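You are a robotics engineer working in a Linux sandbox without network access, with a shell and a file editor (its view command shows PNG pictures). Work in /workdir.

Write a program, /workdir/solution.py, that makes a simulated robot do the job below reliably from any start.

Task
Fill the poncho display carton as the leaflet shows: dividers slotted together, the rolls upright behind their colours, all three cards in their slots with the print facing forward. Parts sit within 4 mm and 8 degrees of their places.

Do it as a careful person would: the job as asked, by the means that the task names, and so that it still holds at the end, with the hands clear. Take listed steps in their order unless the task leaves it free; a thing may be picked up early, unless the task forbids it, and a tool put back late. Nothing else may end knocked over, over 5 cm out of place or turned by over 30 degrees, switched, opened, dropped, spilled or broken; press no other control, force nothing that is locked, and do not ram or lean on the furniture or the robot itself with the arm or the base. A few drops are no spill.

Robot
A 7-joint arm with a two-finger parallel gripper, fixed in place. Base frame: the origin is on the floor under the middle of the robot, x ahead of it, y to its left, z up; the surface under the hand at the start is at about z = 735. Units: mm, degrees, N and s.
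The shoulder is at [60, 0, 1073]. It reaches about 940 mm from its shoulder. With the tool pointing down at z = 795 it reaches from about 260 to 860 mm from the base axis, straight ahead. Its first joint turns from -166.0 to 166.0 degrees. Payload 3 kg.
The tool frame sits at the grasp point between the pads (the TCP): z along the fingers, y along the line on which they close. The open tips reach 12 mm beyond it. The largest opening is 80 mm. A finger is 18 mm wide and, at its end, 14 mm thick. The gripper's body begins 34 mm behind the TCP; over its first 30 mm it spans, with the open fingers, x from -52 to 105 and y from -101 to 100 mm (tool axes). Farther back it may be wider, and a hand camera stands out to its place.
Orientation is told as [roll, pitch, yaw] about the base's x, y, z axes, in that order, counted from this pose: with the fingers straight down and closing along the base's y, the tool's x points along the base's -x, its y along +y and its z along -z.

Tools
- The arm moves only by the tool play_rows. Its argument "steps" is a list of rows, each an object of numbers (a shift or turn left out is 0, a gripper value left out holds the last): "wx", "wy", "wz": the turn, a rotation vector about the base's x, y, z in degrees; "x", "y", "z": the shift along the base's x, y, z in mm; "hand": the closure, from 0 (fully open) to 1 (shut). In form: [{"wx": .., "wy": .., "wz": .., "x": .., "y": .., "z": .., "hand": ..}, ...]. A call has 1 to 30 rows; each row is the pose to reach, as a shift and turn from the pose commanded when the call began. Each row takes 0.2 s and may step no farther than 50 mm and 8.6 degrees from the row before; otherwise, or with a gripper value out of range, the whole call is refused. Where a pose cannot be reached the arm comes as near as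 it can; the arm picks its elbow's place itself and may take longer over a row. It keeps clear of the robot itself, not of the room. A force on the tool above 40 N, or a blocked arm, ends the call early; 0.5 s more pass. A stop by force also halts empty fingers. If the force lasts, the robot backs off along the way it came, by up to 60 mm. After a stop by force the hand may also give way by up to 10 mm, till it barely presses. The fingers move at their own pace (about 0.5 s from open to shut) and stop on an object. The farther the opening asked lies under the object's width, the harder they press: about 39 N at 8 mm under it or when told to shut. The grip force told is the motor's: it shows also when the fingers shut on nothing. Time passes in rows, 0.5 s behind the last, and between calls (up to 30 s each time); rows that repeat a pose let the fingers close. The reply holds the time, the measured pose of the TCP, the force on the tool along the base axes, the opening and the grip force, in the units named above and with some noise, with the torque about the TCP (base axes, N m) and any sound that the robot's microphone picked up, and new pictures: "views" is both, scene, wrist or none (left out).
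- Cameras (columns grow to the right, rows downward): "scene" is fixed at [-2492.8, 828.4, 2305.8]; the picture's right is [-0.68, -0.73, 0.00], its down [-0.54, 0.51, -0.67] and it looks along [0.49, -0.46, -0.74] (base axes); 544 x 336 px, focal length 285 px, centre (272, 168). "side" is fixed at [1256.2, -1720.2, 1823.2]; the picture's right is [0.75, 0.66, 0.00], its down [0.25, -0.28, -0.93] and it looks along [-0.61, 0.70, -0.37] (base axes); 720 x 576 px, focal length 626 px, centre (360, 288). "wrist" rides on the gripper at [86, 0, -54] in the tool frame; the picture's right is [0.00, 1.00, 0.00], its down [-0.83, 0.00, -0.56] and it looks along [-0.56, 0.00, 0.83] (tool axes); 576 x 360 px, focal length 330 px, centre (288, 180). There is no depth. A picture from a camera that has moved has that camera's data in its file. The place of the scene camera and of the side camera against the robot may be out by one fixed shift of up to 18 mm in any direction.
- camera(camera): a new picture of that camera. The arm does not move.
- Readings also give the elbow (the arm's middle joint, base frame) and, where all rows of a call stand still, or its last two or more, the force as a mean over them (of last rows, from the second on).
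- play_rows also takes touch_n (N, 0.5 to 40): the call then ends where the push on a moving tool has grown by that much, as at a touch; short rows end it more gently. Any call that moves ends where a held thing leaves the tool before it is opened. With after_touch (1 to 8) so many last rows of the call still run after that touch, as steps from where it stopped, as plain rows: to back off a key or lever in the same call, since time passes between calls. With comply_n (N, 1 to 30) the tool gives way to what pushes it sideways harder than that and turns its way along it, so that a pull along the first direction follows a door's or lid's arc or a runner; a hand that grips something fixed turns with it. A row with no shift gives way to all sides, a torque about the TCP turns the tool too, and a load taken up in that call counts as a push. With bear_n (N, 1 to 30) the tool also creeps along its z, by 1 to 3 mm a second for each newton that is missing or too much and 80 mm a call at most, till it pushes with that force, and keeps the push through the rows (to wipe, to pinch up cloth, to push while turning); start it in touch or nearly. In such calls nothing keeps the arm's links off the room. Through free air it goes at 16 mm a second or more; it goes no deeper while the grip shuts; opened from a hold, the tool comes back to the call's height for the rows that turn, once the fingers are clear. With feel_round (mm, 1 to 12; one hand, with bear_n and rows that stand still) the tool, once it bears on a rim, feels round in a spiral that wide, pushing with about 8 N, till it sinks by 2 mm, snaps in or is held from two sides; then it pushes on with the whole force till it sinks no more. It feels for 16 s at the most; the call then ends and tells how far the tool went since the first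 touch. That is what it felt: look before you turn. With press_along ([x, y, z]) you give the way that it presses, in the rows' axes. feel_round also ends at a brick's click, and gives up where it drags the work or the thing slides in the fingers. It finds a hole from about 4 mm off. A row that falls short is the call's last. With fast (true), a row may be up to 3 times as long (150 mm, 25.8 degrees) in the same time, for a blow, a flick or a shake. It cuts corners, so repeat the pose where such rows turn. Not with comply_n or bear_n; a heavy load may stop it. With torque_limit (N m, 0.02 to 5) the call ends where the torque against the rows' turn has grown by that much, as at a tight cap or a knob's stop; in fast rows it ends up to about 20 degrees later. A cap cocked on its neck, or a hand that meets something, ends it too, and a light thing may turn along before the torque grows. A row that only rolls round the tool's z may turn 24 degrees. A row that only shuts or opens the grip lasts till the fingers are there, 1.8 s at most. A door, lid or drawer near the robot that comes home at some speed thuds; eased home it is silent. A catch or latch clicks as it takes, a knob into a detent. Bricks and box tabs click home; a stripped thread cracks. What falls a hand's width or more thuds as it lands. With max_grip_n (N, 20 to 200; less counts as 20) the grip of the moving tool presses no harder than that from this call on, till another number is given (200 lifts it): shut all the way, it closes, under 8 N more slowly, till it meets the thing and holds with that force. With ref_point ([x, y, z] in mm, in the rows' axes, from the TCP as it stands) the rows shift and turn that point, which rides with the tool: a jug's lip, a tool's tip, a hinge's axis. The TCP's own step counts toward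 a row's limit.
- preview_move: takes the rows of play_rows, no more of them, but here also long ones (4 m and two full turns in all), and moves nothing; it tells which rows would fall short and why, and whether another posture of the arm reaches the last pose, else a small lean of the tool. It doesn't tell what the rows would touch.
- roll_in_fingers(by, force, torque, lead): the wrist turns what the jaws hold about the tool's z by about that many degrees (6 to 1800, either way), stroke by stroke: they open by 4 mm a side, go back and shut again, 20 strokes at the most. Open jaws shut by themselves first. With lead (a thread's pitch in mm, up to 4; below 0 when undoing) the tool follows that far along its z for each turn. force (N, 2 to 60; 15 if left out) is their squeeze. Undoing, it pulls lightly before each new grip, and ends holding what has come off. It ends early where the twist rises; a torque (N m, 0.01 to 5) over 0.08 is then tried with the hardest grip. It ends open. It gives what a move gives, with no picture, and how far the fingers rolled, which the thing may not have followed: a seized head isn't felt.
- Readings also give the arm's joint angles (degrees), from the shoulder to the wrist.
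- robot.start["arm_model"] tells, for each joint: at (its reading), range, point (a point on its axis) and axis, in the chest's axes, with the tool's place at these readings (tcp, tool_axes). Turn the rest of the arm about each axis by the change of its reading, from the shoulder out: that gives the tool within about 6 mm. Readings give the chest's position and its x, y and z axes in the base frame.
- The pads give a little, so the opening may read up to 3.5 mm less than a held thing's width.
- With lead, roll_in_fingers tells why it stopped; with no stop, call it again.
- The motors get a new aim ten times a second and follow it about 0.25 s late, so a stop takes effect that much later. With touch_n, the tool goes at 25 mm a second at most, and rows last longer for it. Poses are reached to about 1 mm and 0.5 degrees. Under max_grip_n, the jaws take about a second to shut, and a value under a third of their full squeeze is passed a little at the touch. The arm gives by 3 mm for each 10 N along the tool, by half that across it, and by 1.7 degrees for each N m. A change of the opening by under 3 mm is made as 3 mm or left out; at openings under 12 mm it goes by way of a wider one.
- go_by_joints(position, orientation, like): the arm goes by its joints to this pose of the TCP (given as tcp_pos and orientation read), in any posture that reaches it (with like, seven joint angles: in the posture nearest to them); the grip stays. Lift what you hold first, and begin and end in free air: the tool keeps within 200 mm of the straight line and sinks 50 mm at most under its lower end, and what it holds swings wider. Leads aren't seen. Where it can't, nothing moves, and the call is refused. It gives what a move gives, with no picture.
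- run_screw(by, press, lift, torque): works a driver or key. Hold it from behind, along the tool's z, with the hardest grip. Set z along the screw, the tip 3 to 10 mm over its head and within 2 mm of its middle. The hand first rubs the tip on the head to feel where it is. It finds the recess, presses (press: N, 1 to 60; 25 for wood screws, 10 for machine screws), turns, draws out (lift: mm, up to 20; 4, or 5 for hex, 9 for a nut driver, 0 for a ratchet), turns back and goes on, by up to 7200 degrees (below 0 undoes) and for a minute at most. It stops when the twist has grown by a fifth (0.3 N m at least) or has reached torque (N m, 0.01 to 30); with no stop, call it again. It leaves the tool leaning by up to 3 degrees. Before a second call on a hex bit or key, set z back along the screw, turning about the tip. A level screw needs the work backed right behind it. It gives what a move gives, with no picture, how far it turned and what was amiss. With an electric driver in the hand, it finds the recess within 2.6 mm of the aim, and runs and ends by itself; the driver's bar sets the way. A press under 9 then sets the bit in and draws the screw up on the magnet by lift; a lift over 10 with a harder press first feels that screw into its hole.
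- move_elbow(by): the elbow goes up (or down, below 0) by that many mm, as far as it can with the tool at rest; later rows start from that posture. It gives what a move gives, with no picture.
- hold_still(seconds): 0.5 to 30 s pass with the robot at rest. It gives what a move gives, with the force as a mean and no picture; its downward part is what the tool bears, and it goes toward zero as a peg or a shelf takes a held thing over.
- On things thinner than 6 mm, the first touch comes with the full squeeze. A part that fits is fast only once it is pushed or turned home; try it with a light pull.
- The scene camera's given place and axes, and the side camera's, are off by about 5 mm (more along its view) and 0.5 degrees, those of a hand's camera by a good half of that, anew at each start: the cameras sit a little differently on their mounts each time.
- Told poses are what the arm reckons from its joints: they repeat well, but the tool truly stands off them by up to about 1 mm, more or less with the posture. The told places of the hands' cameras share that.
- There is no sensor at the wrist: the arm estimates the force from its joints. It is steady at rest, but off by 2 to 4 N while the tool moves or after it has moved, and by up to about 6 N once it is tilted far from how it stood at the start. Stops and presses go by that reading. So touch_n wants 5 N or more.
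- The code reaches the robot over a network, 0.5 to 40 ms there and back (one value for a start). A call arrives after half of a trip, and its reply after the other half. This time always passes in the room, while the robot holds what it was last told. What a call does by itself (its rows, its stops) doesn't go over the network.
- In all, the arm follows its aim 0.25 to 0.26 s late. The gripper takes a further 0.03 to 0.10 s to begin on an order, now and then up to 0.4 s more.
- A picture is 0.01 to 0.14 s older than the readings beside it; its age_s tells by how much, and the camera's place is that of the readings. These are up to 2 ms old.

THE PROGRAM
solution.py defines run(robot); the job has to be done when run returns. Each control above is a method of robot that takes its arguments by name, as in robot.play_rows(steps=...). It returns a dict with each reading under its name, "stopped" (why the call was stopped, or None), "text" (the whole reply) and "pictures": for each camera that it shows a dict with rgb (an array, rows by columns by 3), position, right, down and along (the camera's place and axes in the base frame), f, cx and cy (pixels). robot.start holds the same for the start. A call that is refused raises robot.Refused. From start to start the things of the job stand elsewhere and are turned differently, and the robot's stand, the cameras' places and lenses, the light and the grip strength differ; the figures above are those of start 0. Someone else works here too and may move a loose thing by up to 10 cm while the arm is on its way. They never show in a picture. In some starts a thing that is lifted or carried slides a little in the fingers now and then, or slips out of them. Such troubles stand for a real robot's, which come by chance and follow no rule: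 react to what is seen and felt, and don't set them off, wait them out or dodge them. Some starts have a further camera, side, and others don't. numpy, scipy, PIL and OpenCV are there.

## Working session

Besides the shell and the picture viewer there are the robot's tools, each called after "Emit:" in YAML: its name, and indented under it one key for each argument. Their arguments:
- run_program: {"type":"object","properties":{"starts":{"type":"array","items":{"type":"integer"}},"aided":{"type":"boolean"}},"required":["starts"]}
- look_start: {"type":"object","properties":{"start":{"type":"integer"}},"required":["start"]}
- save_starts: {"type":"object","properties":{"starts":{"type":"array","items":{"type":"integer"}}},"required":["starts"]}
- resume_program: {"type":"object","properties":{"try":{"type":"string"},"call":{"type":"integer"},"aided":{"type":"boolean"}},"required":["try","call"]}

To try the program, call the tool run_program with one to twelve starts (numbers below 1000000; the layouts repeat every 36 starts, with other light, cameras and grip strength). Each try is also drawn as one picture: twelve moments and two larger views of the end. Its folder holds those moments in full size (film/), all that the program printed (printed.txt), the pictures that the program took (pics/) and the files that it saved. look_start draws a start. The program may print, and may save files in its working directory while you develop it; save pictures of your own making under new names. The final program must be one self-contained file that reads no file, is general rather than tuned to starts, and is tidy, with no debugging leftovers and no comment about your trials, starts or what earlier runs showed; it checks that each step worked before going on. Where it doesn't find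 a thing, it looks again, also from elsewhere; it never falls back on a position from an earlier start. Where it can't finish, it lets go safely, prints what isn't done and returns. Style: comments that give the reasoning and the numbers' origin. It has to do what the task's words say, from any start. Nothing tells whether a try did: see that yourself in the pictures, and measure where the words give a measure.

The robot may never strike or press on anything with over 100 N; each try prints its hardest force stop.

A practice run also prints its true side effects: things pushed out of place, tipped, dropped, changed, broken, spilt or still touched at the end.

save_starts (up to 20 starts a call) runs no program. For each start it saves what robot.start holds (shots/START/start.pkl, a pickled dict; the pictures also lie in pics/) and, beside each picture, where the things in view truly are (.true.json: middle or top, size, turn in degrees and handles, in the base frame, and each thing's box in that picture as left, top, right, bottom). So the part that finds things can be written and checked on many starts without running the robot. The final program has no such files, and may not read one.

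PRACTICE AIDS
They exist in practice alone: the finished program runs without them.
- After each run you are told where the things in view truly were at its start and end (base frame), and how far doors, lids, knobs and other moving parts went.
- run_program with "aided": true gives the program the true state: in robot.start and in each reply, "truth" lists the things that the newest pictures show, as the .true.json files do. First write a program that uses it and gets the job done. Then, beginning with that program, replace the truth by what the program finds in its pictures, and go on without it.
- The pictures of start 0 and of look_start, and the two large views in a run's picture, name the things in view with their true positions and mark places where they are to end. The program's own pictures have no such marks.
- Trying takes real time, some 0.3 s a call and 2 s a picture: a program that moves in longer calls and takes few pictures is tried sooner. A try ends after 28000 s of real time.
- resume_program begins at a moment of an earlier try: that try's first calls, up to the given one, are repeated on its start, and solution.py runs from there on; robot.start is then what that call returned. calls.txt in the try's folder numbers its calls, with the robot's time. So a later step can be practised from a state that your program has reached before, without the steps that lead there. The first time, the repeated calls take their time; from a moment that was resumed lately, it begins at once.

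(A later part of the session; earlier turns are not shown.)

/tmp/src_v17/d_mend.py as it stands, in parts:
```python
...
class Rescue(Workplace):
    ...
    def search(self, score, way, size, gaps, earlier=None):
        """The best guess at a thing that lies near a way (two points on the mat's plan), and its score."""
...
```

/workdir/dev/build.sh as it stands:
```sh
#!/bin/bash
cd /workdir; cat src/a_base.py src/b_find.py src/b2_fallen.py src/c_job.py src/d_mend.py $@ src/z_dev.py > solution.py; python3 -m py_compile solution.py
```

Emit:
resume_program:
  try: "041_start217"
  call: 208
  aided: true

```text
start 217: the program ran to its end; ended at 417 s after 12 calls; force stops 0; side effects: poncho red0 on the floor; picture: runs/042_start217/film.png
truly, at the start (base frame, mm): long divider middle [95.0, 555.0, 774.0], turned -45.0 degrees; long divider middle [126.0, 585.0, 774.0], turned -45.0 degrees; short divider middle [156.0, 616.0, 774.0], turned -45.0 degrees; short divider middle [187.0, 646.0, 774.0], turned -45.0 degrees; short divider middle [217.0, 677.0, 774.0], turned -45.0 degrees; yellow poncho roll middle [549.0, 119.0, 796.0], turned -36.0 degrees; yellow poncho roll middle [607.0, 293.0, 796.0], turned -51.0 degrees; yellow poncho roll middle [433.0, 235.0, 796.0], turned -70.0 degrees; red poncho roll middle [613.0, 161.0, 796.0], turned 86.0 degrees; red poncho roll middle [665.0, 351.0, 796.0], turned -50.0 degrees; red poncho roll middle [491.0, 293.0, 796.0], turned -69.0 degrees; blue poncho roll middle [665.0, 235.0, 796.0], turned -34.0 degrees; blue poncho roll middle [491.0, 177.0, 796.0], turned -53.0 degrees; blue poncho roll middle [549.0, 351.0, 796.0], turned -68.0 degrees; green poncho roll middle [740.0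, 286.0, 796.0], turned -80.0 degrees; green poncho roll middle [549.0, 235.0, 796.0], turned -52.0 degrees
truly, at the end (base frame, mm): long divider middle [417.0, 486.0, 778.0], turned -45.0 degrees; long divider middle [380.0, 448.0, 778.0], turned -45.0 degrees; short divider middle [361.0, 504.0, 778.0], turned -135.0 degrees; short divider middle [398.0, 466.0, 778.0], turned -134.0 degrees; short divider middle [436.0, 430.0, 778.0], turned -134.0 degrees; yellow poncho roll middle [343.0, 522.0, 800.0], turned -35.0 degrees; yellow poncho roll middle [305.0, 485.0, 800.0], turned -51.0 degrees; yellow poncho roll middle [380.0, 559.0, 800.0], turned -70.0 degrees; red poncho roll middle [751.0, -57.0, 43.0], turned 24.0 degrees; red poncho roll middle [665.0, 351.0, 796.0], turned -50.0 degrees; red poncho roll middle [417.0, 522.0, 800.0], turned -69.0 degrees; blue poncho roll middle [665.0, 235.0, 796.0], turned -34.0 degrees; blue poncho roll middle [491.0, 177.0, 796.0], turned -53.0 degrees; blue poncho roll middle [549.0, 351.0, 796.0], turned -68.0 degrees; green poncho roll middle [740.0, 286.0, 796.0], turned -80.0 degrees; green poncho roll middle [549.0, 235.0, 796.0], turned -52.0 degrees
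start 413.7 [613.2, 160.1, 854.6] 45.5 None [([613.0, 160.0, 826.0], 0)]
rise 415.0 [613.2, 160.4, 977.5] 0.0 stopped in row 4: the held thing left the tool; the commanded pose is now the measured one [([703.0, 145.0, 764.0], 96)]
0 None None None None [([703.0, 145.0, 764.0], 96)]
1 None None None None [([704.0, 142.0, 763.0], 97)]
2 None None None None [([705.0, 139.0, 763.0], 96)]
3 None None None None [([705.0, 135.0, 762.0], 95)]
4 None None None None [([706.0, 132.0, 761.0], 94)]
5 None None None None [([706.0, 127.0, 758.0], 91)]
6 None None None None [([743.0, -30.0, 758.0], 90)]
7 None None None None [([763.0, -66.0, 52.0], 126)]
```

```bash
cd /workdir && cat > dev/slips.py <<'E'
import re,glob,sys
grips=0;rows=[]
for f in sorted(glob.glob('runs/*/log.txt')):
    L=open(f).read().split('\n'); pr=open(f.replace('log.txt','printed.txt')).read()
    forced=any('DROPPING' in l for l in L)
    last=None
    for i,l in enumerate(L):
        if 'take_roll/grasp' in l or ('take_roll' in l and 'set_jaws' in l and "'max_grip_n': 25" in l): grips+=1; last=l
        if 'left the tool' in l and ('roll' in l) and not l.startswith('##') and last:
            t=float(re.search(r't=([\d.]+)',l)[1])-float(re.search(r't=([\d.]+)',last)[1])
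            p=lambda s:[round(float(x)) for x in re.search(r'p=\[([^\]]*)\]',s)[1].split()]
            who=l.split()[2].split('/')[-3:]
            nxt=[x for x in L[i:i+140] if x.startswith(('## FOUND','## RAISE','## rolls'))][:3]
            print(f.split('/')[1], 'F' if forced else ' ', 'from',p(last)[:2],'at',p(l),'/'.join(who)[-22:], '|', ' ; '.join(re.sub(r'\s+',' ',x[3:34]) for x in nxt), '|', pr.strip().split('\n')[0][:40])
print(grips)
E
python3 dev/slips.py | cut -c1-230
```

```text
012_start5   from [24, -270] at [24, -270, 196] fit_roll/look_at/go |  | ~~~~~~~~~~~~~~~^^^^^^^
013_start3   from [24, -279] at [24, -280, 112] heck_carton/look_at/go | rolls 10 filled 2 | se Trouble(f'the {sheet.name} does not g
014_start39   from [100, -354] at [100, -354, 108] fit/fit_roll/take_roll | rolls 1 filled 11 | 
014_start56   from [-57, -270] at [-57, -271, 230] heck_carton/look_at/go | rolls 2 filled 9 ; rolls 2 filled 9 ; rolls 2 filled 9 | e_roll
020_start124 F from [-146, -278] at [-146, -279, 116] heck_carton/look_at/go | rolls 6 filled 6 ; rolls 3 filled 9 | 
031_start139 F from [104, -369] at [104, -368, 194] it_roll/take_roll/drop | rolls 1 filled 10 ; rolls 1 filled 10 ; rolls 1 filled 10 | _roll
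031_start139 F from [103, -366] at [103, -367, 226] heck_carton/look_at/go | rolls 1 filled 10 ; rolls 1 filled 10 ; rolls 1 filled 10 | _roll
031_start144 F from [-131, -186] at [35, 6, 175] fit_rolls/tidy_rolls |  | line 171, in check_hold
032_start146 F from [12, -176] at [13, -176, 187] heck_carton/look_at/go | rolls 5 filled 7 | 
032_start150 F from [-143, -353] at [-143, -354, 218] heck_carton/look_at/go | rolls 10 filled 1 ; rolls 10 filled 1 ; rolls 10 filled 1 | 
033_start157   from [-137, -352] at [-137, -352, 108] lls/fit_roll/take_roll | rolls 11 empty 11 | The carton is filled.
033_start157   from [-55, -271] at [-55, -270, 109] lls/fit_roll/take_roll | rolls 3 empty 3 | The carton is filled.
033_start158   from [24, -272] at [26, -264, 233] look_at/go/swing | rolls 10 empty 10 | Stopped: a roll has fallen where it cann
033_start158   from [106, -190] at [106, -190, 195] heck_carton/look_at/go | rolls 2 empty 2 ; rolls 1 empty 2 ; rolls 1 empty 2 | Stopped: a roll has fallen where it cann
033_start158   from [106, -189] at [106, -189, 254] heck_carton/look_at/go | rolls 1 empty 2 ; rolls 1 empty 2 ; rolls 1 empty 2 | Stopped: a roll has fallen where it cann
034_start161 F from [-59, -188] at [-59, -187, 230] heck_carton/look_at/go | rolls 9 empty 9 ; rolls 6 empty 6 | The carton is filled.
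034_start161 F from [-141, -270] at [-141, -269, 108] ll/take_roll/take_roll | rolls 6 empty 6 ; rolls 3 empty 3 | The carton is filled.
034_start161 F from [-59, -270] at [-59, -270, 210] heck_carton/look_at/go | rolls 3 empty 3 ; FOUND [ 56.42 198.69 79.58] [- | The carton is filled.
034_start163 F from [120, -353] at [115, -351, 230] _roll/set_roll_down/go | rolls 0 empty 1 ; rolls 0 empty 1 ; rolls 0 empty 1 | Stopped: the ONE SIZE card lies where th
034_start164 F from [-59, -189] at [-59, -190, 112] heck_carton/look_at/go | rolls 9 empty 9 | Stopped: the ONE SIZE card lies where th
034_start165 F from [35, -289] at [35, -289, 225] heck_carton/look_at/go | rolls 9 empty 10 ; rolls 9 empty 10 ; rolls 9 empty 10 | The carton is filled.
034_start165 F from [-141, -270] at [-141, -270, 195] heck_carton/look_at/go | rolls 6 empty 7 ; rolls 6 empty 7 ; rolls 6 empty 7 | The carton is filled.
034_start166 F from [23, -188] at [23, -188, 231] heck_carton/look_at/go | rolls 4 empty 5 ; rolls 4 empty 5 ; rolls 4 empty 5 | The carton is filled.
034_start166 F from [106, -188] at [105, -187, 187] heck_carton/look_at/go | rolls 2 empty 3 ; rolls 2 empty 3 ; rolls 2 empty 3 | The carton is filled.
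034_start166 F from [107, -351] at [107, -351, 217] heck_carton/look_at/go | rolls 1 empty 1 ; FOUND [ 74.6 266.8 52.11] [- ; FOUND [ 72.05 267.71 54.03] [  | The carton is filled.
035_start160 F from [-142, -352] at [-142, -352, 108] ll/take_roll/take_roll | rolls 11 empty 11 ; rolls 7 empty 8 ; rolls 7 empty 8 | Stopped: the ONE SIZE card lies where th
035_start160 F from [-60, -353] at [-60, -353, 231] heck_carton/look_at/go | rolls 7 empty 8 ; rolls 7 empty 8 ; rolls 7 empty 8 | Stopped: the ONE SIZE card lies where th
035_start160 F from [-145, 60] at [-100, 8, 244] look_at/go/swing | rolls 6 empty 8 ; rolls 6 empty 8 ; rolls 6 empty 8 | Stopped: the ONE SIZE card lies where th
035_start163 F from [23, -189] at [23, -188, 197] heck_carton/look_at/go | rolls 5 empty 5 ; rolls 2 empty 2 | The carton is filled.
035_start163 F from [105, -188] at [105, -189, 230] heck_carton/look_at/go | rolls 2 empty 2 ; rolls 1 empty 1 ; FOUND [ -1.05 207.85 40.48] [- | The carton is filled.
035_start164 F from [-141, -271] at [-62, -84, 255] look_at/go/swing | rolls 5 empty 6 ; rolls 5 empty 6 ; rolls 5 empty 6 | The carton is filled.
035_start164 F from [105, -352] at [105, -353, 186] heck_carton/look_at/go | rolls 1 empty 1 ; FOUND [ 72.18 269.47 52.14] [  ; FOUND [ 74.22 268.54 51.62] [- | The carton is filled.
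037_start155   from [-140, -271] at [-140, -271, 118] heck_carton/look_at/go | rolls 6 empty 6 | The carton is filled.
845
```

```bash
cd /workdir && cat > solution.py <<'E'
import numpy as np
def show(r, tag):
    t = [x for x in r.get('truth') or [] if 'red' in x['name']]
    print(tag, r.get('time_s'), r.get('tcp_pos'), r.get('gripper_width'), r.get('grip_force'), r.get('stopped'), [(x['centre'], x['tilt']) for x in t if x['centre'][1] < 300])
def run(robot):
    show(robot.start, 'start')
    show(robot.play_rows(steps=[dict(hand=1 - 42 / 80)], max_grip_n=25), 'grasp')
    show(robot.play_rows(steps=[dict(z=10 * k) for k in range(1, 4)]), 'lift')
    show(robot.play_rows(steps=[dict(z=122 * k / 4) for k in range(1, 5)]), 'rise')
    for i in range(2):
        show(robot.play_rows(steps=[{}] * 2, views='wrist'), i)
E
```

```text
(no output)
```

Emit:
resume_program:
  try: "041_start217"
  call: 206
  aided: true

```text
start 217: the program ran to its end; ended at 417 s after 5 calls; force stops 0; side effects: poncho red0 on the floor; picture: runs/043_start217/film.png
truly, at the start (base frame, mm): long divider middle [95.0, 555.0, 774.0], turned -45.0 degrees; long divider middle [126.0, 585.0, 774.0], turned -45.0 degrees; short divider middle [156.0, 616.0, 774.0], turned -45.0 degrees; short divider middle [187.0, 646.0, 774.0], turned -45.0 degrees; short divider middle [217.0, 677.0, 774.0], turned -45.0 degrees; yellow poncho roll middle [549.0, 119.0, 796.0], turned -36.0 degrees; yellow poncho roll middle [607.0, 293.0, 796.0], turned -51.0 degrees; yellow poncho roll middle [433.0, 235.0, 796.0], turned -70.0 degrees; red poncho roll middle [613.0, 161.0, 796.0], turned 86.0 degrees; red poncho roll middle [665.0, 351.0, 796.0], turned -50.0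 degrees; red poncho roll middle [491.0, 293.0, 796.0], turned -69.0 degrees; blue poncho roll middle [665.0, 235.0, 796.0], turned -34.0 degrees; blue poncho roll middle [491.0, 177.0, 796.0], turned -53.0 degrees; blue poncho roll middle [549.0, 351.0, 796.0], turned -68.0 degrees; green poncho roll middle [740.0, 286.0, 796.0], turned -80.0 degrees; green poncho roll middle [549.0, 235.0, 796.0], turned -52.0 degrees
truly, at the end (base frame, mm): long divider middle [417.0, 486.0, 778.0], turned -45.0 degrees; long divider middle [380.0, 448.0, 778.0], turned -45.0 degrees; short divider middle [361.0, 504.0, 778.0], turned -135.0 degrees; short divider middle [398.0, 466.0, 778.0], turned -134.0 degrees; short divider middle [436.0, 430.0, 778.0], turned -134.0 degrees; yellow poncho roll middle [343.0, 522.0, 800.0], turned -35.0 degrees; yellow poncho roll middle [305.0, 485.0, 800.0], turned -51.0 degrees; yellow poncho roll middle [380.0, 559.0, 800.0], turned -70.0 degrees; red poncho roll middle [792.0, -129.0, 48.0], turned 51.0 degrees; red poncho roll middle [665.0, 351.0, 796.0], turned -50.0 degrees; red poncho roll middle [417.0, 522.0, 800.0], turned -69.0 degrees; blue poncho roll middle [665.0, 235.0, 796.0], turned -34.0 degrees; blue poncho roll middle [491.0, 177.0, 796.0], turned -53.0 degrees; blue poncho roll middle [549.0, 351.0, 796.0], turned -68.0 degrees; green poncho roll middle [740.0, 286.0, 796.0], turned -80.0 degrees; green poncho roll middle [549.0, 235.0, 796.0], turned -52.0 degrees
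start 411.2 [613.4, 160.4, 825.0] 59.6 0.0 None [([613.0, 161.0, 796.0], 0)]
grasp 412.5 [613.3, 160.3, 824.9] 45.5 22.1 None [([613.0, 161.0, 796.0], 0)]
lift 413.6 [613.1, 160.5, 855.3] 45.5 22.3 None [([613.0, 160.0, 827.0], 0)]
rise 414.9 [613.3, 160.7, 977.5] 41.4 0.1 stopped in row 4: the held thing left the tool; the commanded pose is now the measured one [([714.0, 164.0, 774.0], 112)]
0 415.8 [613.2, 160.7, 977.6] 41.4 0.1 None [([732.0, 31.0, 758.0], 90)]
1 416.7 [613.2, 160.7, 977.5] 41.4 0.0 None [([792.0, -129.0, 48.0], 95)]
```

```bash
cd /workdir && cat > solution.py <<'E'
import numpy as np
def show(r, tag):
    t = [x for x in r.get('truth') or [] if 'red' in x['name']]
    print(tag, r.get('time_s'), r.get('tcp_pos'), r.get('gripper_width'), r.get('grip_force'), r.get('stopped'), [(x['centre'], x['tilt']) for x in t if x['centre'][1] < 300])
def run(robot):
    show(robot.play_rows(steps=[dict(z=-5), dict(z=-10)]), 'deeper')
    show(robot.play_rows(steps=[dict(hand=1)], max_grip_n=200), 'grasp')
    show(robot.play_rows(steps=[dict(z=10 * k) for k in range(1, 4)]), 'lift')
    show(robot.play_rows(steps=[dict(z=122 * k / 4) for k in range(1, 5)]), 'rise')
    for i in range(2):
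        show(robot.play_rows(steps=[{}] * 2, views='wrist'), i)
E
```

```text
(no output)
```

Emit:
resume_program:
  try: "041_start217"
  call: 206
  aided: true

```text
start 217: the program ran to its end; ended at 418 s after 6 calls; force stops 0; side effects: poncho red0 is still touched; picture: runs/044_start217/film.png
truly, at the start (base frame, mm): long divider middle [95.0, 555.0, 774.0], turned -45.0 degrees; long divider middle [126.0, 585.0, 774.0], turned -45.0 degrees; short divider middle [156.0, 616.0, 774.0], turned -45.0 degrees; short divider middle [187.0, 646.0, 774.0], turned -45.0 degrees; short divider middle [217.0, 677.0, 774.0], turned -45.0 degrees; yellow poncho roll middle [549.0, 119.0, 796.0], turned -36.0 degrees; yellow poncho roll middle [607.0, 293.0, 796.0], turned -51.0 degrees; yellow poncho roll middle [433.0, 235.0, 796.0], turned -70.0 degrees; red poncho roll middle [613.0, 161.0, 796.0], turned 86.0 degrees; red poncho roll middle [665.0, 351.0, 796.0], turned -50.0 degrees; red poncho roll middle [491.0, 293.0, 796.0], turned -69.0 degrees; blue poncho roll middle [665.0, 235.0, 796.0], turned -34.0 degrees; blue poncho roll middle [491.0, 177.0, 796.0], turned -53.0 degrees; blue poncho roll middle [549.0, 351.0, 796.0], turned -68.0 degrees; green poncho roll middle [740.0, 286.0, 796.0], turned -80.0 degrees; green poncho roll middle [549.0, 235.0, 796.0], turned -52.0 degrees
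truly, at the end (base frame, mm): long divider middle [417.0, 486.0, 778.0], turned -45.0 degrees; long divider middle [380.0, 448.0, 778.0], turned -45.0 degrees; short divider middle [361.0, 504.0, 778.0], turned -135.0 degrees; short divider middle [398.0, 466.0, 778.0], turned -134.0 degrees; short divider middle [436.0, 430.0, 778.0], turned -134.0 degrees; yellow poncho roll middle [343.0, 522.0, 800.0], turned -35.0 degrees; yellow poncho roll middle [305.0, 485.0, 800.0], turned -51.0 degrees; yellow poncho roll middle [380.0, 559.0, 800.0], turned -70.0 degrees; red poncho roll middle [613.0, 161.0, 948.0], turned 86.0 degrees; red poncho roll middle [665.0, 351.0, 796.0], turned -50.0 degrees; red poncho roll middle [417.0, 522.0, 800.0], turned -69.0 degrees; blue poncho roll middle [665.0, 235.0, 796.0], turned -34.0 degrees; blue poncho roll middle [491.0, 177.0, 796.0], turned -53.0 degrees; blue poncho roll middle [549.0, 351.0, 796.0], turned -68.0 degrees; green poncho roll middle [740.0, 286.0, 796.0], turned -80.0 degrees; green poncho roll middle [549.0, 235.0, 796.0], turned -52.0 degrees
deeper 412.1 [613.8, 160.3, 815.4] 59.6 0.0 None [([613.0, 161.0, 796.0], 0)]
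grasp 413.5 [613.6, 160.2, 815.0] 45.5 22.1 None [([613.0, 160.0, 796.0], 1)]
lift 414.6 [613.8, 160.3, 845.2] 45.5 21.7 None [([613.0, 160.0, 826.0], 1)]
rise 415.9 [612.9, 160.9, 966.3] 45.5 21.9 None [([612.0, 161.0, 948.0], 1)]
0 416.8 [613.1, 161.0, 966.7] 45.5 22.2 None [([613.0, 161.0, 948.0], 1)]
1 417.7 [613.1, 161.0, 966.7] 45.5 22.0 None [([613.0, 161.0, 948.0], 1)]
```

```bash
cd /workdir && sed -i 's/steps=\[dict(z=-5), dict(z=-10)\]/steps=[dict(z=0), dict(z=0)]/' solution.py && grep -n deeper solution.py
```

```text
6:    show(robot.play_rows(steps=[dict(z=0), dict(z=0)]), 'deeper')
```

Emit:
resume_program:
  try: "041_start217"
  call: 206
  aided: true

```text
start 217: the program ran to its end; ended at 418 s after 6 calls; force stops 0; side effects: poncho red0 is still touched; picture: runs/045_start217/film.png
truly, at the start (base frame, mm): long divider middle [95.0, 555.0, 774.0], turned -45.0 degrees; long divider middle [126.0, 585.0, 774.0], turned -45.0 degrees; short divider middle [156.0, 616.0, 774.0], turned -45.0 degrees; short divider middle [187.0, 646.0, 774.0], turned -45.0 degrees; short divider middle [217.0, 677.0, 774.0], turned -45.0 degrees; yellow poncho roll middle [549.0, 119.0, 796.0], turned -36.0 degrees; yellow poncho roll middle [607.0, 293.0, 796.0], turned -51.0 degrees; yellow poncho roll middle [433.0, 235.0, 796.0], turned -70.0 degrees; red poncho roll middle [613.0, 161.0, 796.0], turned 86.0 degrees; red poncho roll middle [665.0, 351.0, 796.0], turned -50.0 degrees; red poncho roll middle [491.0, 293.0, 796.0], turned -69.0 degrees; blue poncho roll middle [665.0, 235.0, 796.0], turned -34.0 degrees; blue poncho roll middle [491.0, 177.0, 796.0], turned -53.0 degrees; blue poncho roll middle [549.0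, 351.0, 796.0], turned -68.0 degrees; green poncho roll middle [740.0, 286.0, 796.0], turned -80.0 degrees; green poncho roll middle [549.0, 235.0, 796.0], turned -52.0 degrees
truly, at the end (base frame, mm): long divider middle [417.0, 486.0, 778.0], turned -45.0 degrees; long divider middle [380.0, 448.0, 778.0], turned -45.0 degrees; short divider middle [361.0, 504.0, 778.0], turned -135.0 degrees; short divider middle [398.0, 466.0, 778.0], turned -134.0 degrees; short divider middle [436.0, 430.0, 778.0], turned -134.0 degrees; yellow poncho roll middle [343.0, 522.0, 800.0], turned -35.0 degrees; yellow poncho roll middle [305.0, 485.0, 800.0], turned -51.0 degrees; yellow poncho roll middle [380.0, 559.0, 800.0], turned -70.0 degrees; red poncho roll middle [613.0, 161.0, 948.0], turned 86.0 degrees; red poncho roll middle [665.0, 351.0, 796.0], turned -50.0 degrees; red poncho roll middle [417.0, 522.0, 800.0], turned -69.0 degrees; blue poncho roll middle [665.0, 235.0, 796.0], turned -34.0 degrees; blue poncho roll middle [491.0, 177.0, 796.0], turned -53.0 degrees; blue poncho roll middle [549.0, 351.0, 796.0], turned -68.0 degrees; green poncho roll middle [740.0, 286.0, 796.0], turned -80.0 degrees; green poncho roll middle [549.0, 235.0, 796.0], turned -52.0 degrees
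deeper 412.1 [613.4, 160.4, 825.2] 59.6 0.0 None [([613.0, 161.0, 796.0], 0)]
grasp 413.5 [613.3, 160.4, 825.2] 45.5 22.3 None [([613.0, 161.0, 796.0], 0)]
lift 414.6 [613.4, 160.2, 855.3] 45.5 22.2 None [([613.0, 160.0, 826.0], 0)]
rise 415.9 [612.8, 160.6, 976.5] 45.5 21.7 None [([613.0, 161.0, 948.0], 0)]
0 416.8 [613.1, 160.6, 977.2] 45.5 22.4 None [([613.0, 161.0, 948.0], 0)]
1 417.7 [613.1, 160.7, 977.2] 45.5 22.0 None [([613.0, 161.0, 948.0], 0)]
```

```bash
cd /workdir && cp dev/snap/final_v17.py solution.py && cmp solution.py runs/041_start212/solution.py && cat dev/last.py dev/meas.py; python3 dev/last.py 041 1; grep -l "not where it was seen\|CARTON MOVED" runs/*/log.txt | tr '\n' ' '
```

```text
import sys,glob,cv2,numpy as np
ims=[]
for r in sorted(glob.glob(f'runs/{sys.argv[1]}_start*')):
    f=sorted(glob.glob(r+'/pics/*_wrist.png'),key=lambda s:int(s.split('/')[-1].split('_')[0]))
    im=cv2.imread(f[-int(sys.argv[2])]); im=np.ascontiguousarray(im[::-1,::-1]); cv2.putText(im,r[-3:],(5,20),0,.7,(255,0,255),2); ims.append(im)
while len(ims)%3: ims.append(ims[0]*0)
cv2.imwrite('/tmp/m.png',np.vstack([np.hstack(ims[i:i+3]) for i in range(0,len(ims),3)]))
import sys,numpy as np
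from scipy.optimize import least_squares
for line in sys.stdin:
    if not line.strip(): continue
    name,div,rolls=line.split('|')
    D=np.array(div.split(),float).reshape(-1,2); T=rolls.split()
    nominal=np.array([(26.5,0),(-26.5,0),(0,53),(0,0),(0,-53)])[:len(D)]
    R=lambda a:np.array([[np.cos(a),-np.sin(a)],[np.sin(a),np.cos(a)]])
    f=least_squares(lambda p:(nominal@R(p[2]).T+p[:2]-D).ravel(),[*D[3],np.arctan2(*(D[0]-D[1])[::-1])]); p=f.x
    out=[]
    for c,x,y in zip(T[::3],T[1::3],T[2::3]):
        uv=(np.array([float(x),float(y)])-p[:2])@R(p[2]); v=dict(y=79.5,r=26.5,b=-26.5,g=-79.5)[c]
        out.append((np.hypot(uv[0]-53*round(uv[0]/53),uv[1]-v),c,round(uv[0]/53),(uv-(53*round(uv[0]/53),v)).round(1)))
    out.sort(key=lambda o:-o[0])
    print(name,'dividers',np.abs(f.fun).max().round(1),'cells',len({o[1:3] for o in out}),'worst',[(round(float(o[0]),1),o[1],o[2],o[3].tolist()) for o in out[:2]])
runs/026_start134/log.txt runs/028_start133/log.txt runs/031_start143/log.txt runs/032_start148/log.txt runs/032_start153/log.txt 
```

View /tmp/m.png

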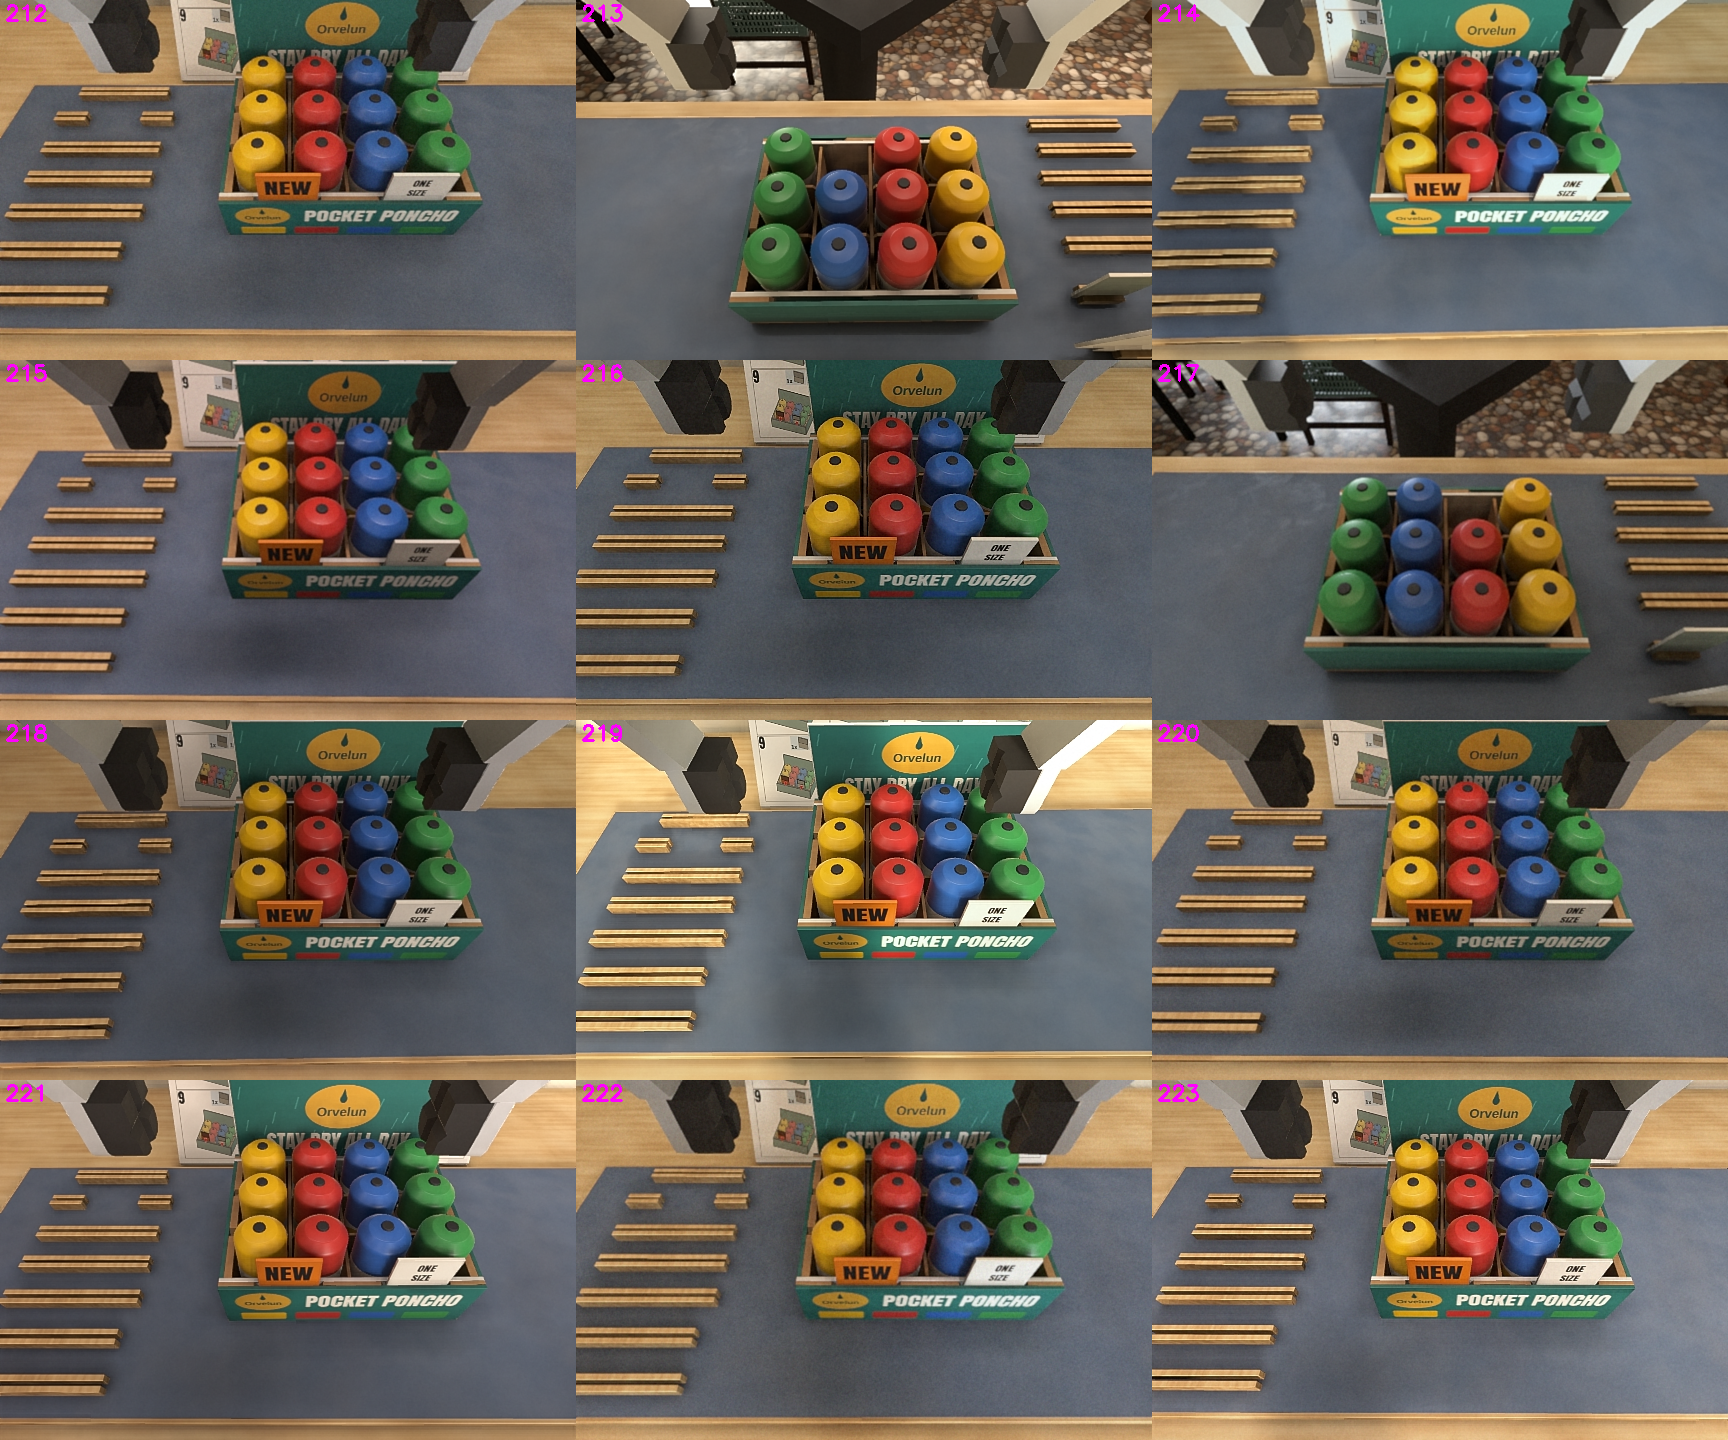

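```bash
cd /workdir && python3 dev/meas.py <<'E'
212|641 -52 588 -52 614 1 614 -52 615 -105|y 614 26 y 560 27 y 666 28 r 614 -26 r 561 -26 r 667 -26 b 561 -79 b 668 -78 b 614 -79 g 562 -133 g 667 -132
214|642 -53 589 -52 617 0 616 -52 616 -105|y 618 27 y 563 28 y 670 25 r 616 -26 r 563 -26 r 670 -27 b 562 -78 b 669 -80 b 616 -79 g 561 -132 g 668 -133
215|351 559 314 522 294 578 332 541 370 504|y 276 596 y 239 559 y 313 635 r 314 559 r 276 522 r 350 598 b 314 484 b 389 559 b 351 522 g 352 448 g 426 523
216|420 488 382 451 364 507 402 469 438 432|y 345 526 y 306 489 y 383 564 r 383 489 r 345 451 r 420 526 b 382 414 b 457 489 b 421 451 g 420 376 g 495 451
218|456 522 418 485 401 541 438 503 474 465|y 382 561 y 343 524 y 419 598 r 419 523 r 381 486 r 457 560 b 419 447 b 494 522 b 456 485 g 455 410 g 531 484
219|453 522 415 484 397 540 434 503 471 466|y 379 559 y 341 522 y 417 596 r 415 522 r 379 485 r 453 559 b 415 447 b 491 521 b 452 485 g 452 409 g 527 485
220|490 488 453 450 434 507 471 469 508 432|y 415 525 y 378 488 y 452 563 r 453 488 r 415 450 r 489 526 b 453 414 b 528 488 b 490 451 g 491 376 g 565 451
221|490 488 453 450 434 506 471 469 509 432|y 416 524 y 378 486 y 452 562 r 453 487 r 416 450 r 490 526 b 454 413 b 528 487 b 490 450 g 491 375 g 565 451
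222|385 451 347 414 329 470 366 433 403 395|y 310 488 y 273 451 y 348 525 r 348 451 r 310 414 r 385 488 b 347 376 b 422 451 b 385 413 g 384 339 g 460 413
223|524 522 487 484 468 541 506 503 542 466|y 449 560 y 411 523 y 487 597 r 486 522 r 449 485 r 524 560 b 486 447 b 561 522 b 523 485 g 524 410 g 599 484
E
for r in runs/026_start134 runs/028_start133 runs/031_start143 runs/032_start148 runs/032_start153; do echo $r; grep -n "^## \(TROUBLE\|CARTON MOVED\|DROPPING\)" $r/log.txt | cut -c1-90 | tr '\n' ';'; echo; done
```

```text
212 dividers 0.4 cells 11 worst [(1.5, 'y', 0, [0.2, -1.5]), (1.3, 'g', 1, [-1.0, -0.9])]
214 dividers 0.6 cells 11 worst [(1.5, 'y', 1, [0.1, -1.5]), (1.3, 'g', -1, [-1.1, -0.7])]
215 dividers 0.7 cells 11 worst [(1.4, 'b', 1, [-0.3, -1.4]), (0.9, 'y', 1, [0.9, 0.1])]
216 dividers 0.8 cells 11 worst [(1.7, 'y', -1, [-1.1, 1.2]), (1.4, 'b', 1, [0.5, 1.3])]
218 dividers 0.6 cells 11 worst [(1.6, 'y', 1, [-0.5, 1.5]), (1.4, 'b', -1, [0.8, -1.2])]
219 dividers 0.5 cells 11 worst [(1.9, 'y', 1, [0.7, -1.7]), (1.4, 'r', -1, [1.4, -0.3])]
220 dividers 0.6 cells 11 worst [(1.4, 'g', -1, [1.3, -0.5]), (1.3, 'r', 1, [-0.3, 1.2])]
221 dividers 0.4 cells 11 worst [(1.5, 'y', 0, [0.3, -1.4]), (1.3, 'b', 1, [-0.5, -1.2])]
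222 dividers 0.4 cells 11 worst [(1.4, 'y', 1, [-1.0, -1.0]), (1.3, 'y', 0, [-1.1, -0.7])]
223 dividers 0.8 cells 11 worst [(1.2, 'b', 0, [-0.4, 1.2]), (1.1, 'y', -1, [0.0, 1.1])]
runs/026_start134
105:## CARTON MOVED;156:## CARTON MOVED;
runs/028_start133
100:## DROPPING left short divider;103:## TROUBLE forced drop;156:## DROPPING middle short divider;160:## TROUBLE forced drop;171:## TROUBLE the middle short divider is not in its stand;518:## CARTON MOVED;656:## CARTON MOVED;863:## TROUBLE the arm was short of its aim;1225:## TROUBLE the arm was short of its aim;2017:## TROUBLE the arm was short of its aim;
runs/031_start143
282:## DROPPING red;286:## TROUBLE forced drop;401:## DROPPING blue;404:## TROUBLE forced drop;532:## DROPPING green;535:## TROUBLE forced drop;617:## DROPPING ONE SIZE card;620:## TROUBLE forced drop;631:## TROUBLE the ONE SIZE card is not in its stand;1393:## CARTON MOVED;1514:## TROUBLE the ONE SIZE card was not found;
runs/032_start148
288:## DROPPING red;292:## TROUBLE forced drop;460:## TROUBLE a roll has fallen where it cannot be found or taken;504:## DROPPING ONE SIZE card;508:## TROUBLE forced drop;519:## TROUBLE the ONE SIZE card is not in its stand;1000:## TROUBLE the arm was stopped in row 3: the force on the tool changed by as much as ;1084:## TROUBLE the ONE SIZE card lies where the fingers can neither get under it nor push;1100:## DROPPING NEW card;1104:## TROUBLE forced drop;1115:## TROUBLE the NEW card is not in its stand;1257:## CARTON MOVED;1396:## TROUBLE the arm was stopped in row 3: the force on the tool changed by as much as ;1849:## TROUBLE the NEW card lies where the fingers can neither get under it nor push it;
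runs/032_start153
228:## DROPPING yellow;231:## TROUBLE forced drop;279:## DROPPING red;282:## TROUBLE forced drop;582:## DROPPING ONE SIZE card;586:## TROUBLE forced drop;597:## TROUBLE the ONE SIZE card is not in its stand;697:## TROUBLE the ONE SIZE card lies where the fingers can neither get under it nor push ;713:## DROPPING NEW card;717:## TROUBLE forced drop;728:## TROUBLE the NEW card is not in its stand;1128:## TROUBLE the arm was stopped in row 3: the force on the tool changed by as much as ;1142:## CARTON MOVED;1174:## TROUBLE the NEW card lies where the fingers can neither get under it nor push it;
```

```bash
cd /workdir && cat dev/names.py; python3 dev/names.py; grep -n -i "trial\|start [0-9]\|earlier run\|debug\|TODO\|truth\|open(" solution.py; grep -n "#" solution.py | grep -v "^[0-9]*:# ---" | wc -l
```

```text
"""poor man's pyflakes: undefined globals, unused top-level names, unknown attributes of self"""
import ast, builtins, symtable, sys, re
src = open('/workdir/solution.py').read()
tree = ast.parse(src)
top = symtable.symtable(src, 's', 'exec')
defined = {s.get_name() for s in top.get_symbols() if s.is_assigned() or s.is_imported() or s.is_namespace()}
used = set()
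def walk(t):
    for s in t.get_symbols():
        if s.is_referenced() and (s.is_global() or t is top):
            used.add(s.get_name())
            if s.get_name() not in defined and not hasattr(builtins, s.get_name()): print('undefined', s.get_name(), 'in', t.get_name())
        if t.get_type() == 'function' or str(t.get_type()).endswith('FUNCTION'):
            if s.is_local() and not s.is_referenced() and not s.get_name().startswith('_') and s.get_name() not in ('self', '.0'):
                kids = [c for c in t.get_children()]
                def free(c): return s.get_name() in getattr(c, 'get_frees', lambda: ())() or any(free(k) for k in c.get_children())
                if not any(free(c) for c in kids): print('unused local', s.get_name(), 'in', t.get_name())
    for c in t.get_children(): walk(c)
walk(top)
print('unused globals', defined - used)
attrs_set = {n.attr for n in ast.walk(tree) if isinstance(n, ast.Attribute) and isinstance(n.ctx, ast.Store)}
methods = {n.name for c in ast.walk(tree) if isinstance(c, ast.ClassDef) for n in c.body if isinstance(n, ast.FunctionDef)}
loads = {n.attr for n in ast.walk(tree) if isinstance(n, ast.Attribute) and isinstance(n.ctx, ast.Load)}
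for n in ast.walk(tree):
    if isinstance(n, ast.Attribute) and ast.unparse(n.value) in ('self', 'arm', 'self.arm', 'job', 'job.arm', 'view') and n.attr not in attrs_set | methods:
        print('unknown attr', ast.unparse(n), n.lineno)
print('unused methods', methods - loads - {'__init__'}); print('unused attrs', attrs_set - loads)
unused local mount in errors
unused local carton in errors
unused local half in patch
unused local low in patch
unused local high in patch
unused local pitch in patch
unused local gap in rate
unused local spread in score
unused local middle in right_way_round
unused local inset in skin
unused local but in roll_outlines
unused local tint in learn_tints
unused local brown in learn_tints
unused local leans in plan_grip
unused local target in views_round
unused local yaw in views_round
unused local pitch in views_round
unused local gain in plan_push
unused local corners in sheet_judge
unused local held_fast in plan_rescue
unused local cost in plan_rescue
unused local in_the_way in nudges
unused local covered in ready_cells
unused local cell in covered
unused local seen in check_cells
unused local wrong in check_cells
unused globals {'run', 'Cell'}
unused methods set()
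unused attrs set()
1361:        # So many guesses that some come within the widest gap of the truth; a fiftieth lie round an earlier one.
99
```

```bash
cd /workdir && cat > dev/slips2.py <<'E'
import re,glob,sys
for f in sorted(glob.glob('runs/*/log.txt')):
    if int(f[5:8])<int(sys.argv[1]): continue
    L=open(f).read().split('\n'); name=None
    for i,l in enumerate(L):
        if l.startswith('## grip'): name=' '.join(l.split()[2:4])
        if 'left the tool' in l and 'sheet' in l and not l.startswith('##'):
            p=[round(float(x)) for x in re.search(r'p=\[([^\]]*)\]',l)[1].split()]
            out=[];n=0
            for x in L[i+1:]:
                if x.startswith('## FOUND') and not out: out.append(re.sub(r'\s+',' ',re.sub(r'\.\d+ ',' ',x[9:x.index(']')+1])))
                if x.startswith(('## PUSH ','## RESCUE')): n+=1
                if x.startswith('## seated'): out.append('OK'); break
                if x.startswith('## TROUBLE') and ('lies where' in x or 'not found' in x or 'could not' in x): out.append(x[11:70]); break
            print(f.split('/')[1],name,p,l.split()[2].split('/')[-2:],n,*out)
E
python3 dev/slips2.py 28 | cut -c1-190
```

```text
028_start128 left short [-143, -48, 250] ['go', 'swing'] 9 [-169 -36 1.23] OK
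028_start130 left short [-77, 254, 321] ['go', 'swing'] 3 [ -5 -25 45.54] OK
032_start146 middle short [-22, 192, 259] ['go', 'swing'] 21 [-17 209 12 ] OK
032_start146 middle short [-97, 225, 282] ['settle', 'go'] 3 [-140 249 12 ] OK
032_start147 middle short [-23, 171, 261] ['go', 'swing'] 7 [-63 197 12 ] OK
032_start150 ONE SIZE [-121, 231, 245] ['go', 'swing'] 12 [-124 219 12 ] the ONE SIZE card was not found
033_start159 right short [-2, 204, 259] ['go', 'swing'] 8 [-27 229 11.67] OK
033_start159 header card [-80, -64, 278] ['go', 'swing'] 3 [-94 -63 58.85]
034_start166 right short [-7, 174, 264] ['go', 'swing'] 17 [ 9 180 32.89] OK
034_start166 right short [-130, 273, 249] ['go', 'swing'] 16 [-152 274 12.71] OK
034_start166 right short [-93, 168, 254] ['go', 'swing'] 12 [-78 176 9.47] OK
037_start155 NEW card [63, 330, 252] ['look_at', 'go'] 9 [101 327 11 ] OK
037_start169 right short [-2, 276, 206] ['look_at', 'go'] 1 [ 28 276 10.07] the carton was not found
```

```bash
cd /workdir && dev/build.sh && df -h /workdir | tail -1
```

```text
/dev/vda        252G   11G   71G  14% /
```

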